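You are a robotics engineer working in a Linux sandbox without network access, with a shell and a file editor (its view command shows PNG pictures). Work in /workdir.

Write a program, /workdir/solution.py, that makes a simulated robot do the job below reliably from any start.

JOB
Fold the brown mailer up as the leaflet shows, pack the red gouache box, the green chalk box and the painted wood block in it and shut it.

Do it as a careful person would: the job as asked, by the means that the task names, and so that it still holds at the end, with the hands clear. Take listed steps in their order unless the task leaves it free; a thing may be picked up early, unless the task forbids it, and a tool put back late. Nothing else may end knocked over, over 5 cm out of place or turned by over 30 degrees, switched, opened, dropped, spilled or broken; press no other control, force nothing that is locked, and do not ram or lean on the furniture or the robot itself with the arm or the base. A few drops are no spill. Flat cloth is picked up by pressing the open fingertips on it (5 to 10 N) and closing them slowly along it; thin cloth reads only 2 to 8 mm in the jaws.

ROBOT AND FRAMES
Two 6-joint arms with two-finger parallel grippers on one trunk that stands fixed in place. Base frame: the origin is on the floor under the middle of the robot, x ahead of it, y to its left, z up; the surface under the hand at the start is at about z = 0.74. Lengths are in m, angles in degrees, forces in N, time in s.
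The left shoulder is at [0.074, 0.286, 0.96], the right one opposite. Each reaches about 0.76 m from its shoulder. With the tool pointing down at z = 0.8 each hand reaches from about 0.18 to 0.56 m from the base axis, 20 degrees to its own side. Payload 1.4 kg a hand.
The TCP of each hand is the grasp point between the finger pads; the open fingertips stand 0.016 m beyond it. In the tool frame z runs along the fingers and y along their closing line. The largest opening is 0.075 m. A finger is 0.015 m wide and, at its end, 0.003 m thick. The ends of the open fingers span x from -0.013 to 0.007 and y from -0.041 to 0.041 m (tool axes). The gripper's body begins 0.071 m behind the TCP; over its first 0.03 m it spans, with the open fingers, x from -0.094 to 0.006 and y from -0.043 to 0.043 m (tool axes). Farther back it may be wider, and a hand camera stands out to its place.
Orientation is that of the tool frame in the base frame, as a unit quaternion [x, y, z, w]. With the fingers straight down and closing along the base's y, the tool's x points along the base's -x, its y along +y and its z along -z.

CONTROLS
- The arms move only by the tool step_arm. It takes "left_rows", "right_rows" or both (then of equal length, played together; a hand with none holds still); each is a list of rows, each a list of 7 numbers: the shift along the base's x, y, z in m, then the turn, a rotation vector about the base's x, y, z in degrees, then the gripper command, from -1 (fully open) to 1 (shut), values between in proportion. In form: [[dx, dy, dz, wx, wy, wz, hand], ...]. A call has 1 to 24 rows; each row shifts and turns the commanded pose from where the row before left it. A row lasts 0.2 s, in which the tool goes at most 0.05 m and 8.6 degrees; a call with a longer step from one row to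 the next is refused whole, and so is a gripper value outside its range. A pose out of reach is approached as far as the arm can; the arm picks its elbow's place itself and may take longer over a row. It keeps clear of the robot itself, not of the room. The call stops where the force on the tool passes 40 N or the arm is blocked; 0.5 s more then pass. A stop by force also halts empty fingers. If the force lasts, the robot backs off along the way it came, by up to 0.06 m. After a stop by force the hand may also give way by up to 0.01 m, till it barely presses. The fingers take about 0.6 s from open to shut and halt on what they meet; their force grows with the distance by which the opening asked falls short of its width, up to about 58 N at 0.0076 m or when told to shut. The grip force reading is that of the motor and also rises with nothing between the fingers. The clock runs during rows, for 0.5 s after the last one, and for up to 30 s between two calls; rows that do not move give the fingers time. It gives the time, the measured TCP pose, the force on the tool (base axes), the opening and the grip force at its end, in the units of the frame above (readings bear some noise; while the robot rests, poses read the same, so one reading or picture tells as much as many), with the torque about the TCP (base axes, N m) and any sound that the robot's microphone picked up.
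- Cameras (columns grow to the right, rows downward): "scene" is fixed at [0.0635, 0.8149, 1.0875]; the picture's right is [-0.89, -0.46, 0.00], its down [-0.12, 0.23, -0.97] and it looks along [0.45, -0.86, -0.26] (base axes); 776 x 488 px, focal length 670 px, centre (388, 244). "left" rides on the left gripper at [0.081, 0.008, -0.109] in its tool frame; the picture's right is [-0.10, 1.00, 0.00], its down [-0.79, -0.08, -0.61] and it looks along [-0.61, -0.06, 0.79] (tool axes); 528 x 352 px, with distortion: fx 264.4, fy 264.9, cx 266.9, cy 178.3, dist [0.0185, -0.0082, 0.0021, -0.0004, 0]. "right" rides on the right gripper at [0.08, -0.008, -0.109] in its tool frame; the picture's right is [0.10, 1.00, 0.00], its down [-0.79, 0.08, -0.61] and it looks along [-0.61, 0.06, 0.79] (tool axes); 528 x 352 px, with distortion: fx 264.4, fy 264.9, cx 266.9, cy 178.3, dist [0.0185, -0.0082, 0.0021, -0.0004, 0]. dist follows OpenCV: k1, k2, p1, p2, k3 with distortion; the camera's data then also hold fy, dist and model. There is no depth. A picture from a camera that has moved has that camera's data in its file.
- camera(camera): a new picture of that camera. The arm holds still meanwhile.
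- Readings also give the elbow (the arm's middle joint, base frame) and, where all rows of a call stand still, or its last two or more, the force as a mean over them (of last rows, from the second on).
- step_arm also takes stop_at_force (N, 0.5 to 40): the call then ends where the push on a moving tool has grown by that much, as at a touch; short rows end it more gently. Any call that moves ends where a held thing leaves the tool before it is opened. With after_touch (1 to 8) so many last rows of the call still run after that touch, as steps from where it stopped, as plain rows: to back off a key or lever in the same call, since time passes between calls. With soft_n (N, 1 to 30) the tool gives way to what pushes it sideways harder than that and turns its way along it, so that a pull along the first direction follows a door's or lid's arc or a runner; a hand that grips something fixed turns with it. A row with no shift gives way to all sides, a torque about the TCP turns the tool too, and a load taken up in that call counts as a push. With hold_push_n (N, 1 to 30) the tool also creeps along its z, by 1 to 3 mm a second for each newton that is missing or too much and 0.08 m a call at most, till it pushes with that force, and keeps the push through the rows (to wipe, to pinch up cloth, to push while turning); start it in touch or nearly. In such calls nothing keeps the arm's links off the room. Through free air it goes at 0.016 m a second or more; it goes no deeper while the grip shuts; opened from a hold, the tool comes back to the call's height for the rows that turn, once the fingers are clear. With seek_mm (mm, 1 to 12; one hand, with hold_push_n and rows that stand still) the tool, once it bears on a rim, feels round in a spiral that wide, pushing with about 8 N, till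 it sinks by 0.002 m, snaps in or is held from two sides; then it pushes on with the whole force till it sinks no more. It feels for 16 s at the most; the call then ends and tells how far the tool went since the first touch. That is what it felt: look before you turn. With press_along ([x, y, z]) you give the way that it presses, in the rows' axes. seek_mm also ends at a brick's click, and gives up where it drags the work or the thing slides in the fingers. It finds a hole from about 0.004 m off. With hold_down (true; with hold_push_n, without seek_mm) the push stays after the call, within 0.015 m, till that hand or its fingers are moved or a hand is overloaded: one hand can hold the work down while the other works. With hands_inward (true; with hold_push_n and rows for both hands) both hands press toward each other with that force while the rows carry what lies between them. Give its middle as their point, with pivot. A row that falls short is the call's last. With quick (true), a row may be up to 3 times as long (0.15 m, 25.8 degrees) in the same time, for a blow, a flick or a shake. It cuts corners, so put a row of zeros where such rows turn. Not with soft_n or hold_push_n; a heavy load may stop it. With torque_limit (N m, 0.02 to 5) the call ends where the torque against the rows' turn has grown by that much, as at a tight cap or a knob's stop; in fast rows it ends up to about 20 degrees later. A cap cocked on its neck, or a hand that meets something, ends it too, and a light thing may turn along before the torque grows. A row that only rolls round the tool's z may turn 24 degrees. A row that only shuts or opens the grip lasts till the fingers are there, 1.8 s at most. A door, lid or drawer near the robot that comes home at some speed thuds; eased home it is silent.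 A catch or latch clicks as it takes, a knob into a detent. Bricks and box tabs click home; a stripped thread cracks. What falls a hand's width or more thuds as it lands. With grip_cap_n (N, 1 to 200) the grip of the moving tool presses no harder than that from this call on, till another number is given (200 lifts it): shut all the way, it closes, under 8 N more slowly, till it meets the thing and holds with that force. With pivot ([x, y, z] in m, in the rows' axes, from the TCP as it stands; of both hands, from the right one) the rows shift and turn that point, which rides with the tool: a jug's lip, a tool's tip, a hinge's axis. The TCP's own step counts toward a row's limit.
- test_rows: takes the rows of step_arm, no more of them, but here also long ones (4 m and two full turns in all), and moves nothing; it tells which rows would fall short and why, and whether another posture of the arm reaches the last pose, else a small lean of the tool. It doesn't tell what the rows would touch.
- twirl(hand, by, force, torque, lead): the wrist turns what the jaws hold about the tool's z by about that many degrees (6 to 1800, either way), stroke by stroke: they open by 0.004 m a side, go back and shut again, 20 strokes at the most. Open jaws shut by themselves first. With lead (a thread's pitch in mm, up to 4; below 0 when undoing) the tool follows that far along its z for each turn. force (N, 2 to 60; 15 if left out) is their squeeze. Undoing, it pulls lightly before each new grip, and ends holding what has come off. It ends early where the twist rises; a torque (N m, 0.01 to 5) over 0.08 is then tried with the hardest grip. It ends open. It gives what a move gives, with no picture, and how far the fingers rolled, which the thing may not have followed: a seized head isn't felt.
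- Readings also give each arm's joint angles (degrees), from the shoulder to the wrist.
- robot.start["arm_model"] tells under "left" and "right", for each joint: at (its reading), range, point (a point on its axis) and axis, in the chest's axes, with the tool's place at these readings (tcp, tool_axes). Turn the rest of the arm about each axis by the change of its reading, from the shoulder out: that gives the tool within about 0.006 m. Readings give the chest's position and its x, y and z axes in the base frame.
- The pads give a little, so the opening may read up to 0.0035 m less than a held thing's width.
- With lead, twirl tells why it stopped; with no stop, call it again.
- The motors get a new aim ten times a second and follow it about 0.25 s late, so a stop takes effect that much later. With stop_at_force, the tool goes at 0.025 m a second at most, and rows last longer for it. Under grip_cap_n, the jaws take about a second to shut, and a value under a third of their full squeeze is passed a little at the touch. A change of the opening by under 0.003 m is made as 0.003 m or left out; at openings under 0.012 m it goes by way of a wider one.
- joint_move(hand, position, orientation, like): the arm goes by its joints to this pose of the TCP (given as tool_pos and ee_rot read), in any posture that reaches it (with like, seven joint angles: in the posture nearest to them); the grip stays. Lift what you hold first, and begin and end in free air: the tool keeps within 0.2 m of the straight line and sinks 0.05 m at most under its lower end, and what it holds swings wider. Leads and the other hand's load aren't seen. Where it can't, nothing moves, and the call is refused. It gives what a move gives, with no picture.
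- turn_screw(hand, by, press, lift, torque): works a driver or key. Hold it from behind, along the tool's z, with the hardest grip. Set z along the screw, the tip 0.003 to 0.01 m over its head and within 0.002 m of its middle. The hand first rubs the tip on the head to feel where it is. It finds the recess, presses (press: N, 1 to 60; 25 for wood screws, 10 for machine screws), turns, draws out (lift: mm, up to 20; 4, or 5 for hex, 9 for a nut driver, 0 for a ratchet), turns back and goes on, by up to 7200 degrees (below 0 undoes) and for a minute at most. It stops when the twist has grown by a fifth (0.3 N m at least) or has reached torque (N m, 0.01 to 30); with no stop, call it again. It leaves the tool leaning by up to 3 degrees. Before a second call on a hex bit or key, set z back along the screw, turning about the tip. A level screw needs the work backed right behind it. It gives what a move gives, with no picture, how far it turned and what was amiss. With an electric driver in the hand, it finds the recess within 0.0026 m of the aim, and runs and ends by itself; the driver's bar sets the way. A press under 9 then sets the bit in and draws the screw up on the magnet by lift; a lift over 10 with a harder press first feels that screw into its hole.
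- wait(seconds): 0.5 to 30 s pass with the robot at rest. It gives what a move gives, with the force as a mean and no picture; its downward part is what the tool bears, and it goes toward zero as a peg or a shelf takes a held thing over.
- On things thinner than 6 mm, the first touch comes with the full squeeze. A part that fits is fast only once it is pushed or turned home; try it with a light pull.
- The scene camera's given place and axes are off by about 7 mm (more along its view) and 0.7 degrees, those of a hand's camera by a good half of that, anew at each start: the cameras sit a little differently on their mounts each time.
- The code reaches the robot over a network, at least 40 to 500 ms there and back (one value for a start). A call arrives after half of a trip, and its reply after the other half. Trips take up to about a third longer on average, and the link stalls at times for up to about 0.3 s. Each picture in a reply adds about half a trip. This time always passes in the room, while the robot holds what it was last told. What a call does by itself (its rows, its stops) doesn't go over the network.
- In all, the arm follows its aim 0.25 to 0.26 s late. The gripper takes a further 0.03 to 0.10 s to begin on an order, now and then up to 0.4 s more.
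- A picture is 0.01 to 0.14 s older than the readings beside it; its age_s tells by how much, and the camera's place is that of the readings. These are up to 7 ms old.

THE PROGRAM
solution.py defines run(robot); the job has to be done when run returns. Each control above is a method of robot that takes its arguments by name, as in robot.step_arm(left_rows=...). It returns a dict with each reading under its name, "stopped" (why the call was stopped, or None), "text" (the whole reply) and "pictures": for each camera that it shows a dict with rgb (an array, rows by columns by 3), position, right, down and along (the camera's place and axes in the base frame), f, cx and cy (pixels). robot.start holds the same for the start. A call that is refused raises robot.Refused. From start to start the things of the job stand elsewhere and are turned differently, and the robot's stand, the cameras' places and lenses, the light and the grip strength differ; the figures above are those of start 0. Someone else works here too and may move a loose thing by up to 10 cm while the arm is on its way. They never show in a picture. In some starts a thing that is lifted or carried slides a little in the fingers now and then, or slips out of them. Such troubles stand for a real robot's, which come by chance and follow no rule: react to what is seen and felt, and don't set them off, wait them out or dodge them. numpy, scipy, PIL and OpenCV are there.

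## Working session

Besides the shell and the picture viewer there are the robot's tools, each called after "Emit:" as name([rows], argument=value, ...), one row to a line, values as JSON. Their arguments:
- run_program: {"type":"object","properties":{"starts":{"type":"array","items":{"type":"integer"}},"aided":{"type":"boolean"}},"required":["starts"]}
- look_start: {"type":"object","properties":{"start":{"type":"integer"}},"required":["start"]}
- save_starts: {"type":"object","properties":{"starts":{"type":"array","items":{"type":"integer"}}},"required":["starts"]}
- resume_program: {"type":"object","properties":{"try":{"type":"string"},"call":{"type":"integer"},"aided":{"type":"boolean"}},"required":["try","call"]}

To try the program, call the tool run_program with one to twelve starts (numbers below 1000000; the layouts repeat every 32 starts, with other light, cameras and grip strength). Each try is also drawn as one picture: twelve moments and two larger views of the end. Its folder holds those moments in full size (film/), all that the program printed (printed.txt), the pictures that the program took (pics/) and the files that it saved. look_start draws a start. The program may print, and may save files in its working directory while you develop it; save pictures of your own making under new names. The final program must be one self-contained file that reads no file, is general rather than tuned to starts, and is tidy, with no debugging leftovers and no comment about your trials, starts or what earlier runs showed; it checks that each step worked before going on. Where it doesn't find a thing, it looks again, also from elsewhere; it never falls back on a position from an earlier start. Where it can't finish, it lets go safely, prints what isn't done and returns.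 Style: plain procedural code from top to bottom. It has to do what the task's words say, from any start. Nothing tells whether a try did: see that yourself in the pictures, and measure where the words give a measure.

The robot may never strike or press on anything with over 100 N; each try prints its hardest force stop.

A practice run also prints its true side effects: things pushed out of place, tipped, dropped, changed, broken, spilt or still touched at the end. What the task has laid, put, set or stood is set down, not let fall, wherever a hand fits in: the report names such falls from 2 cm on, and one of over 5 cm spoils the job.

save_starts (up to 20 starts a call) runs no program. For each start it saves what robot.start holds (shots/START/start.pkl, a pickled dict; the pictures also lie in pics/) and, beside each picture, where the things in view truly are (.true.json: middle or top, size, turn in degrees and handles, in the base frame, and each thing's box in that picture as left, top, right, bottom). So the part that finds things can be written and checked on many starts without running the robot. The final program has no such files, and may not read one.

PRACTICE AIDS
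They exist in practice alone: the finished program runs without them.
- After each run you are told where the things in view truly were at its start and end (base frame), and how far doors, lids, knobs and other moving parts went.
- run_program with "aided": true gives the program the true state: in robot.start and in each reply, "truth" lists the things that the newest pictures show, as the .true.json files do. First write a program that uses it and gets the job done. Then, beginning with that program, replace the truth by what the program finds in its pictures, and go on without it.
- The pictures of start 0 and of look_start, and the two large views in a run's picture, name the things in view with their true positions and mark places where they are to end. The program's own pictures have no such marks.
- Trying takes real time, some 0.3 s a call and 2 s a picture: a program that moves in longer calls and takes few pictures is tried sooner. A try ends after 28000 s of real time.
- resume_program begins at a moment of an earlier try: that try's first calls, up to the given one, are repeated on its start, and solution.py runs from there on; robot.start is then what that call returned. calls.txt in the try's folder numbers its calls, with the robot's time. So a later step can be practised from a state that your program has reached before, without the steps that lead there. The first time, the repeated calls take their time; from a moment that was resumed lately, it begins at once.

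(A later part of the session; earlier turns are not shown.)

```bash
cd /workdir; ls; cat ed.py; cat build.py
```

```text
__pycache__
acts.py
avg.py
body.py
build.py
cal1.py
cal10.py
cal2.py
cal3.py
cal4.py
cal5.py
cal6.py
cal7.py
cal8.py
cal9.py
cal_obs.pkl
clr.py
col.py
crest.py
dev.py
devrun.py
dry.py
drys
ed.py
env.py
exp1.py
exp2.py
exp3.py
exp4.py
final.py
final_066.py
fing.py
fing2.py
fit0.py
flaps.pkl
fr.py
fr2.py
g1.py
g2.py
geo.py
gre.pkl
guard.py
head.txt
in1.py
in2.py
it1.py
it2.py
it3.py
it4.py
k1.py
k2.py
kin0.py
lag.py
last
lifts.py
lk.py
lk2.py
lk3.py
loc.py
motion.py
motion_062.py
motion_v1.py
mv1.py
p.py
pai.pkl
par
pics
plot.py
rect.py
red.pkl
runs
seg
sheet.py
shots
shut.pkl
sim.py
solution.py
start0
states
steps.py
steps_062.py
steps_063.py
steps_065.py
steps_066.py
steps_v1.py
summ
t1.py
t10.py
t11.py
t12.py
t13.py
t14.py
t1b.py
t2.py
t20.py
t21.py
t22.py
t23.py
t24.py
t25.py
t26.py
t27.py
t3.py
t4.py
t5.py
t6.py
t7.py
t8.py
t9.py
tuck.pkl
undefined.py
v
vision.py
vision_062.py
vision_v1.py
vt.py
vt2.py
wing+1.pkl
wing-1.pkl
wrapper.py
import re
class File:
    def __init__(f,n): f.n=n; f.s=open(n).read()
    def rep(f,a,b):
        assert f.s.count(a)==1,(f.s.count(a),a); f.s=f.s.replace(a,b)
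    def fn(f,name,new):
        m=re.search(r'^def %s\(.*?(?=^def |\Z)'%name,f.s,re.S|re.M); f.s=(f.s[:m.start()]+(new.strip('\n')+'\n\n\n' if new else '')+f.s[m.end():]).rstrip('\n')+'\n'
    def save(f): open(f.n,'w').write(f.s)
"""motion.py + vision.py + steps.py -> final.py (no dev hooks)"""
import re,ast
parts=[open(n+'.py').read() for n in('motion','vision','steps')]
s='\n\n'.join(parts)
s=re.sub(r'^(import|from) .*\n','',s,flags=re.M)
s=s.replace("def note(tag, hand=None): pass\n\n\n","")
s=re.sub(r"^ *(note\(|state\['(surveyed|margin|found)'\]|pose, folds = state\['looked'\]).*\n",'',s,flags=re.M)
head=open('head.txt').read()
s=head+'\n'+s.lstrip('\n')
s=re.sub(r'\n{4,}','\n\n\n',s); s=re.sub(r'\n\n\n([A-Z_]+ = )',r'\n\n\n\1',s)
ast.parse(s); assert not re.search(r"note\(|hovered|boxed|looked'|open\(",s)
open('final.py','w').write(s); print(len(s.split('\n')),'lines, longest',max(map(len,s.split('\n'))))
```

```bash
cd /workdir; wc -l steps.py vision.py motion.py head.txt; sed -n 1,400p steps.py
```

```text
  940 steps.py
  408 vision.py
  262 motion.py
   13 head.txt
 1623 total
from vision import *

BOX_PLACE = np.array([386.0, 0, -90])
PACKING_PITCH = 33
EAR_FOLDED = 68
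TUCK_STOP = 113       # the tuck's angle at which it meets the folded wings


def place(hand, ahead, out, up):
    """Point given from the middle of the base panel: away from the robot, towards the hand's side, above the table."""
    x, y, yaw = state['box']
    return np.array([x, y, TABLE]) + rot_z(wrap(yaw, 90)) @ [ahead, hand * out, up]


def tool_axes(hand, lean, pitch=0, spin=0):
    """The body leans out to the hand's side by lean and back to the robot by pitch; spin turns the camera inwards."""
    return rot_x(-hand * lean) @ rot_y(-pitch) @ rot_z(hand * spin) @ DOWN


def key(hand, ahead, out, up, lean, pitch=0, spin=0, gap=0, finger=0, push=(0, 0, 0), contact=(0, 0, 0), tilt=0, **pace):
    """finger 1: the point is the tip of the outer finger, -1: of the inner one. push: ahead, out, up. tilt turns the tool as the lid turns in shutting."""
    rot = rot_z(wrap(state['box'][2], 90)) @ rot_y(-tilt) @ tool_axes(hand, lean, pitch, spin)
    at = place(hand, ahead, out, up) - finger * hand * max(gap, 0) / 2 * rot[:, 1]
    return dict(at=at, rot=rot, gap=gap, push=place(hand, *push) - place(hand, 0, 0, 0), contact=contact, **pace)


def rise(hand, up=150):
    at = state[hand]['aim']['at']
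    return [dict(push=np.zeros(3), at=at + [0, 0, 6]), dict(at=[at[0], at[1], max(TABLE + up, at[2] + 6)])]


def let_go(hand, gap=40, back=70):
    aim = state[hand]['aim']
    return [dict(gap=gap, push=np.zeros(3), rows=3), dict(at=aim['at'] - back * aim['rot'][:, 2])]


def aside(hand):
    return key(hand, -35, 200, 120, 20, 25)


def resting(hand):
    return dict(at=[350, 310 * hand, TABLE + 200], rot=tool_axes(hand, 10, 15))


def withdraw():
    """Lets go of whatever is held and takes both hands up and out of the way."""
    for hand in HANDS:
        state[hand]['aim']['gap'] = read_gap(hand)
        for keys in (lambda: let_go(hand, min(read_gap(hand) + 16, OPEN)), lambda: rise(hand, 255 if hand * read_tip(hand)[0][1] < 100 else 130),
                     lambda: [resting(hand)]):
            try:
                move(hand, *keys())
            except Trouble as trouble:
                print(trouble)
    regain_command()


def need(fact, what):
    if not fact:
        raise Trouble(what)


def pinching(hand, layers):
    return abs(read_gap(hand) - CARD * layers) < 2.2


def look_with_both(x, y, out, up, lean, pitch, spin, gap=OPEN):
    move_both({hand: [dict(at=[x, y + hand * out, TABLE + up], rot=tool_axes(hand, lean, pitch, spin), gap=gap, push=np.zeros(3))] for hand in HANDS})
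    return [take_picture(hand) for hand in HANDS]


def survey():
    """Finds the blank and calibrates both arms on its outline."""
    best = {hand: (0, None, None) for hand in HANDS}
    for view in [(340, 40, 190, 200, 0, 0, -50), (380, 40, 260, 190, 0, 0, -85), (310, 40, 150, 200, 0, 0, 0)]:
        for picture in look_with_both(*view):
            score, pose = search_blank(picture)
            if score > best[picture['hand']][0]:
                best[picture['hand']] = score, picture, pose
        if min(score for score, *_ in best.values()) > 0.5:
            break
    need(min(score for score, *_ in best.values()) > 0.35, 'the flat mailer was not found')
    views = [best[hand][1:] for hand in HANDS]
    pose = views[0][1]
    middle = pose[:2] + rot_z(pose[2])[:2, 1] * 60
    x, y = np.clip(middle[0], 370, 420), np.clip(middle[1], -30, 90)
    for ahead, *view in [(-30, 120, 130, 35, 0, 0, 40), (20, 150, 130, 10, -5, -70, 0), (-40, 110, 110, 15, 15, -25, 20),
                         (10, 110, 110, 45, -10, 20, 60), (-30, 110, 60, 40, 5, -10, 0), (30, 170, 70, 5, 20, -80, 0),
                         (20, 130, 170, 20, 10, -45, 75), (-20, 190, 60, 0, 0, -20, 30), (-10, 150, 90, 15, -5, -40, 0)]:
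        views += [(picture, None) for picture in look_with_both(x + ahead, y, *view)]
    pose, arms, agreeing = calibrate(views, pose)
    note('agree %s' % np.array(agreeing))
    need(np.percentile(agreeing, 30) > 20, 'the pictures of the flat mailer do not agree')
    for hand, arm in arms.items():
        state[hand].update(arm)
        state[hand]['aim']['at'], state[hand]['aim']['rot'] = true_tip(hand, state[hand]['joints'])
    state.update(box=pose, folds={}, items={}, packed=set(), table=table_seen([picture for picture, _ in views]))
    note('survey')
    return True


def find_items(items, views=1):
    """Looks over both sides of the table, from one place after the other, until these items are found."""
    best = {item: (0.6, None) for item in items}
    for count, view in enumerate([(300, 0, 340, 200, 0, 0, 0), (390, 0, 250, 200, 0, 0, 65), (420, 0, 400, 170, 0, 0, -70), (300, 0, 220, 170, 0, 10, -15)], 1):
        pictures = look_with_both(*view)
        state['table'] |= table_seen(pictures)
        for item in items:
            for picture in pictures:
                score, pose = search_item(item, picture, [430, 320 * picture['hand']], 310)
                if score > best[item][0]:
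                    best[item] = score, fit_item(item, picture, pose)[0]
        if count >= views and min(score for score, _ in best.values()) > 0.7:
            break
    for item, (_, pose) in best.items():
        need(pose is not None, 'the %s was not found' % item)
        state['items'][item] = pose
    state['found'] = best


def grip_axes(heading, pitch):
    return rot_z(heading) @ rot_y(-pitch) @ DOWN


def over_item(pose, heading, pitch, up, gap, back=0, **pace):
    return dict(at=[pose[0] - back * cos(heading), pose[1] - back * sin(heading), TABLE + up], rot=grip_axes(heading, pitch), gap=gap, push=np.zeros(3), **pace)


def room_at_item(hand, pose, heading, pitch):
    """The least room that the arm has in reaching down to an item: in its joints, beside the robot's platform and beside the standing box."""
    room, sizes = [], np.array([45, 45, 45, 25, 25])
    for point in over_item(pose, heading, pitch, 7, 0), over_item(pose, heading, pitch, 55, 0, 20):
        parts = point['at'] + np.array([(89, 0, -136), (-44, 0, -182), (-90, 0, -80), (-90, 55, -70), (-90, -55, -70)]) @ point['rot'].T
        room += [inverse(hand, point['at'] - FINGER_TIP * point['rot'][:, 2], point['rot'])[1] - 8,
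                 (np.hypot(np.maximum(parts[:, 0] - 150, 0), np.maximum(parts[:, 2] - 893, 0)) - sizes).min()]
        if state['folds']:
            room.append((np.linalg.norm(np.maximum(abs(parts[:, :2] - state['box'][:2]) - [62, 145], 0), axis=1) - sizes).min() + 5)
    return min(room)


def other_items(item):
    return {other: pose for other, pose in state['items'].items() if other != item and other not in state['packed']}


def room_for_fingers(item, heading):
    """The least distance of the open fingertips from the other items on the table."""
    tips = state['items'][item][:2] + np.outer([1, -1], rot_z(heading)[:2, 1]) * (OPEN / 2 + 2)
    return min([(abs((tips - pose[:2]) @ rot_z(pose[2])[:2, :2]) - np.divide(ITEMS[other][:2], 2)).max(1).min()
                for other, pose in other_items(item).items()], default=OPEN)


def open_table(hand, pose):
    return np.clip(pose[0], 360, 520), hand * np.clip(hand * pose[1], 330, 420)


def way_to_item(hand, pose, heading, pitch):
    return [over_item(open_table(hand, pose), heading / 2, 15, 110, OPEN), over_item(pose, heading, pitch, 55, OPEN, 20)]


def grip_for(hand, item):
    """Heading and pitch for taking an item by its long sides, with the pitch for packing if there is room. None if no grip fits."""
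    pose = state['items'][item]
    if room_for_fingers(item, pose[2]) < 7:
        return None
    grips = [(pitch, room_at_item(hand, pose, heading, pitch), heading) for pitch in range(PACKING_PITCH, -30, -6) for heading in wrap(pose[2] + np.array([0, 180]))]
    for pitch, room, heading in sorted(grips, reverse=True):
        if room > 0 and in_reach(hand, *way_to_item(hand, pose, heading, pitch), over_item(pose, heading, pitch, 7, OPEN)):
            return heading, pitch


def distance_from(mask):
    return MAP_CELL * cv2.distanceTransform(np.uint8(mask == 0), cv2.DIST_L2, 3)


def distance_to(pose):
    return np.linalg.norm(map_points()[..., :2] - pose[:2], axis=2)


def free_spot(hand, item, pitch):
    """A place beside the work at which the item can be set down with this pitch, and taken again for packing."""
    room = distance_from(state['work area'] | ~state['table'])
    for pose in other_items(item).values():
        room = np.minimum(room, distance_to(pose) - 45)
    points = map_points()[::3, ::3].reshape(-1, 3)
    merit = 6 * np.minimum(room[::3, ::3].ravel(), 65) - np.linalg.norm(points[:, :2] - [400, 370 * hand], axis=1)
    for spot in points[np.argsort(-merit)[:1500]] * [1, 1, 0]:
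        if min(room_at_item(hand, spot, 0, tilt) for tilt in (pitch, PACKING_PITCH)) > 4 and in_reach(hand, *way_to_item(hand, spot, 0, PACKING_PITCH)):
            return spot
    return np.array([400, 370 * hand, 0])


def slide_item(hand, item):
    """Where no grip fits, the shut fingertips press on the item and slide it towards a free place."""
    pose, top = state['items'][item], TABLE + ITEMS[item][2]
    way = (free_spot(hand, item, PACKING_PITCH) - pose)[:2]
    way /= np.linalg.norm(way) + 1
    waiting = over_item(open_table(hand, pose), 0, 15, 110, 0)
    touch = lambda rot, along, up, push=(0, 0, 0), **pace: dict(at=np.r_[pose[:2] + along * way, top + up], rot=rot, push=push, **pace)
    for pitch, spin in itertools.product((10, -10, 30, -25, 50, -40), (0, 45, -45, 85, -85)):
        rot = tool_axes(hand, 0, pitch, spin)
        if in_reach(hand, waiting, touch(rot, 60, 45), touch(rot, 8, 30), touch(rot, 8, -12), touch(rot, 80, -12)):
            move(hand, *rise(hand, 55), waiting, touch(rot, 60, 45), touch(rot, 8, 30), touch(rot, 8, 10, rows=3), touch(rot, 8, 0, step=3), touch(rot, 8, 0, (0, 0, -6), rows=3),
                 touch(rot, 20, 0, (*2.5 * way, -6), step=4), touch(rot, 80, 0, (*2.5 * way, -6), step=8), touch(rot, 80, 0, rows=4), touch(rot, 80, 45), waiting)
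            note('slid', hand)
            return
    raise Trouble('the %s is out of reach' % item)


def holding(hand, item):
    return abs(read_gap(hand) - ITEMS[item][1] + 1) < 5


def pick_up(item):
    """Looks at the item from just above until it lies where the hand expects it, then takes it a little off the table."""
    for _ in range(8):
        pose = state['items'][item]
        hand = 1 if pose[1] > 0 else -1
        move(-hand, *rise(-hand, 130), resting(-hand))
        grip = grip_for(hand, item)
        if not grip:
            slide_item(hand, item)
            find_items([item])
            continue
        heading, pitch = grip
        move(hand, *rise(hand, 55), *way_to_item(hand, pose, heading, pitch), dict(rows=2))
        picture = take_picture(hand)
        score, seen = search_item(item, picture, pose, 130)
        if score < 0.6:
            note('lost %.2f' % score)
            move(hand, way_to_item(hand, pose, heading, pitch)[0])
            find_items([item])
            continue
        state['items'][item] = seen = fit_item(item, picture, seen)[0]
        note('hover', hand); state['hovered'](item, score, picture, grip)
        if np.hypot(*(seen - pose)[:2]) > 15 or abs(wrap(seen[2] - heading, 180)) > 8:
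            continue
        heading += wrap(seen[2] - heading, 180)
        over = lambda *height_and_gap, **pace: over_item(seen, heading, pitch, *height_and_gap, **pace)
        move(hand, over(28, OPEN, rows=3), over(7, OPEN, step=4), over(7, OPEN, rows=2), over(7, 0), dict(rows=6), grip_cap_n=12)
        note('grasp', hand)
        if holding(hand, item):
            move(hand, over(35, 0, rows=3), over_item(open_table(hand, pose), heading / 2, pitch, 35, 0, step=25))
            if holding(hand, item):
                return hand, pitch
        note('missed', hand)
        move(hand, dict(gap=OPEN))
    raise Trouble('the %s could not be picked up' % item)


def put_aside(item, hand, pitch):
    """Sets the item down on a free place beside the work, lying so that it can be taken for packing."""
    spot = free_spot(hand, item, pitch)
    move(hand, over_item(spot, 0, pitch, 35, 0, step=25))
    carried = holding(hand, item)
    move(hand, over_item(spot, 0, pitch, 16, 0, rows=2), over_item(spot, 0, pitch, 5, 0, step=3), dict(rows=2), dict(gap=OPEN), over_item(spot, 0, pitch, 120, OPEN))
    note('parked', hand)
    state['items'][item] = spot
    if not carried:
        find_items([item])
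    return carried


def blank_route():
    """Poses that take the blank crosswise, with the lid before one hand and the front wall before the other."""
    pose, hand, far = state['box'], state['lid_hand'], state['far']
    change = np.r_[[np.clip(far - 245, 355, 400), 20 - 70 * hand] - pose[:2], wrap(90 - 90 * hand - pose[2])]
    poses = pose + np.outer(np.linspace(0, 1, 4 + int(max(abs(change[2]) / 3, np.hypot(*change[:2]) / 8))), change)
    corners = np.vstack(CORNERS)[:, :2]
    for later in poses[1:]:
        later[0] -= max(0, on_blank(later, corners)[:, 0].max() - max(far, on_blank(pose, corners)[:, 0].max()))
    return poses


def mark_work_area():
    """Finds how far the table is free, and what part of it the folding needs."""
    x, y, _ = np.moveaxis(map_points(), -1, 0)
    state['edge'] = x[cv2.erode(np.uint8(state['table']), np.ones((7, 15))).sum(1) > 20].min() - 3 * MAP_CELL
    state['table'] |= (footprint(state['box']) > 0) | (np.min([distance_to(pose) for pose in state['items'].values()], 0) < 70)
    state['table'] = cv2.morphologyEx(np.uint8(state['table']), cv2.MORPH_CLOSE, np.ones((13, 13))) * (x > state['edge']) > 0
    state['far'] = x[~state['table'] & (x > 560) & (abs(y - 20) < 170)].min(initial=800) - 15
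    state['lid_hand'] = 1 if cos(state['box'][2]) > 0 else -1
    state['work area'] = sum(footprint(pose) for pose in blank_route()) + (distance_to(BOX_PLACE) < 245) + ((abs(x - 385) < 80) & (abs(y) < 285)) > 0
    state['surveyed']()


def clear_work_area(margin=55):
    find_items(ITEMS, views=2)
    if 'work area' not in state:
        mark_work_area()
    room = distance_from(state['work area'])
    return all([put_aside(item, *pick_up(item)) for item in ITEMS if room[distance_to(state['items'][item]) < MAP_CELL].min(initial=margin) < margin])


def look_at_blank(guess):
    middle = guess[:2] + rot_z(guess[2])[:2, 1] * 60
    pictures = look_with_both(np.clip(middle[0] - 50, 310, 400), np.clip(middle[1], -30, 90), 130, 190, 5, 0, -20, 0)
    pose, _, agreeing = fit_mailer(pictures, guess, {}, reaches=(30, 20, 12, 6, 3), doubt=(40, 40, 15))
    if agreeing < 150:
        pose, _, agreeing = fit_mailer(pictures, max(map(search_blank, pictures), key=lambda match: match[0])[1], {})
    need(agreeing > 100, 'the flat mailer was lost from sight')
    state['box'] = pose
    note('seen %d' % agreeing)


def on_blank(pose, points):
    return np.asarray(points) @ rot_z(pose[2])[:2, :2].T + pose[:2]


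def drag_blank(poses):
    """Two fingertips press on the blank, far apart, and take it through these poses."""
    spots = np.array([(side * u, v) for side in (1, -1) for u, v in [(113, -90), (113, 90), (108, 185), (125, 0), (200, 0)]])
    tracks = np.array([on_blank(pose, spots) for pose in poses])
    apart = tracks[:, :, None] - tracks[:, None]
    cost = {hand: (np.maximum(max(240, state['edge'] + 20) - tracks[..., 0], 0) + np.maximum(np.hypot(tracks[..., 0] - 60, tracks[..., 1] - 300 * hand) - 510, 0)).max(0)
            for hand in HANDS}
    merit = np.minimum(apart[..., 1].min(0), 260) - 4 * (cost[1][:, None] + cost[-1])
    chosen = dict(zip(HANDS, np.unravel_index(merit.argmax(), merit.shape)))

    def touch(hand, i, up, force=0, pull=(0, 0), **pace):
        x, y = tracks[i, chosen[hand]]
        rot = tool_axes(hand, np.clip(22 - hand * y / 12, 0, 25), np.clip((x - 330) / 8, 0, 25), np.clip(x - 340, -70, 0))
        return dict(at=[x, y, TABLE + up], rot=rot, gap=0, push=[*pull, -force], **pace)

    def pulling(hand, i):
        way = tracks[i, chosen[hand]] - tracks[i - 1, chosen[hand]]
        return touch(hand, i, CARD, 8, 3.5 * way / (np.linalg.norm(way) + 0.3) + extra[hand])

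    move_both({hand: [touch(hand, 0, 70), touch(hand, 0, 25), touch(hand, 0, 12, rows=2), touch(hand, 0, CARD, step=3), touch(hand, 0, CARD, 8, rows=3)] for hand in HANDS})
    extra = {hand: np.zeros(2) for hand in HANDS}
    for part in np.array_split(np.arange(1, len(poses)), 3) + [[-1, -1]]:
        move_both({hand: [pulling(hand, i) for i in part] for hand in HANDS})
        for hand in HANDS:
            extra[hand] = np.clip(extra[hand] + 0.12 * (state[hand]['aim']['at'] - read_tip(hand)[0])[:2], -3, 3)
    note('drag', 2)
    move_both({hand: [touch(hand, -1, CARD, 3, rows=2), touch(hand, -1, 10), touch(hand, -1, 70)] for hand in HANDS})
    state['box'] = poses[-1]


def turn_blank():
    for _ in range(6):
        look_at_blank(state['box'])
        poses = blank_route()
        turn, shift = abs(poses[-1, 2] - poses[0, 2]), np.hypot(*(poses[-1] - poses[0])[:2])
        if turn < 4 and shift < 15:
            return True
        drag_blank(poses[:int(np.ceil(len(poses) / np.ceil(max(turn / 50, shift / 130))))])


def look_at_box(loose, views, farther={}):
    """Finds the mailer anew and gives the angles of the loose creases. A hand may stand farther out than the view says."""
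    pictures, fits = [], []
    for ahead, out, *view in views:
        move_both({hand: [key(hand, ahead, out + farther.get(hand, 0), *view)] for hand in HANDS})
        pictures += [take_picture(hand) for hand in HANDS]
    regain_command()
    for shift in [(0, 0, 0)] + [(80 * cos(angle), 80 * sin(angle), 0) for angle in range(0, 360, 45)]:
        pose = search_mailer(pictures, state['box'] + shift, state['folds'], [])[0] if any(shift) else state['box']
        fits.append(fit_mailer(pictures, *search_mailer(pictures, pose, state['folds'], loose), dict.fromkeys(loose, 8)))
        if fits[-1][2] > 75 * len(pictures):
            break
    pose, folds, _ = max(fits, key=lambda fit: fit[2])
    for name in loose:
        folds[name] = search_crease(pictures, pose, folds, name)
    pose, folds, agreeing = fit_mailer(pictures, pose, folds, dict.fromkeys(loose, 2), reaches=(6, 3))
    pose, folds = state['looked'](pictures, loose, pose, folds, agreeing, len(fits))
    need(agreeing > 30 * len(pictures), 'the mailer was lost from sight')
    state.update(box=pose, folds=folds)
    return [folds[name] for name in loose]


def at_front_wall(hand, up, gap, **pace):
    return key(hand, -56.5, 45 + (up - 48) / 2, up, 35, 0, -90, gap, **pace)


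def grip_front_wall(hand):
    move(hand, at_front_wall(hand, 125, 44), at_front_wall(hand, 48, 44, step=15), at_front_wall(hand, 48, 10, rows=4))
    shut(hand, 25)
    note('front', hand)
    need(pinching(hand, 1), 'the fingers missed the front wall')


def release_front_wall(hand):
    move(hand, at_front_wall(hand, 48, 40, rows=4), at_front_wall(hand, 125, 40), key(hand, -50, 200, 170, 30, 0, -85))


def way_to_place():
    change = BOX_PLACE - state['box']
    return np.r_[change[:2], wrap(change[2])]


def check_box(loose, views=((-15, 150, 175, 3, 0, -85, OPEN), (-70, 150, 170, 10, 15, -50)), hand=None):
    """Looks at the standing box. If it has strayed from where both arms reach it well, this hand or the nearer one takes it back there."""
    angles = look_at_box(loose, views)
    first, change = state['box'], way_to_place()
    if (np.hypot(*change[:2]) < 13 and abs(change[2]) < 5) or state['folds'].get('lid', 0) > 22:
        return angles
    hand, keys = hand or (1 if first[1] > 0 else -1), []
    grip_front_wall(hand)
    for t in np.linspace(0, 1, 6 + int(np.linalg.norm(change) / 8))[1:]:
        state['box'] = first + t * change
```

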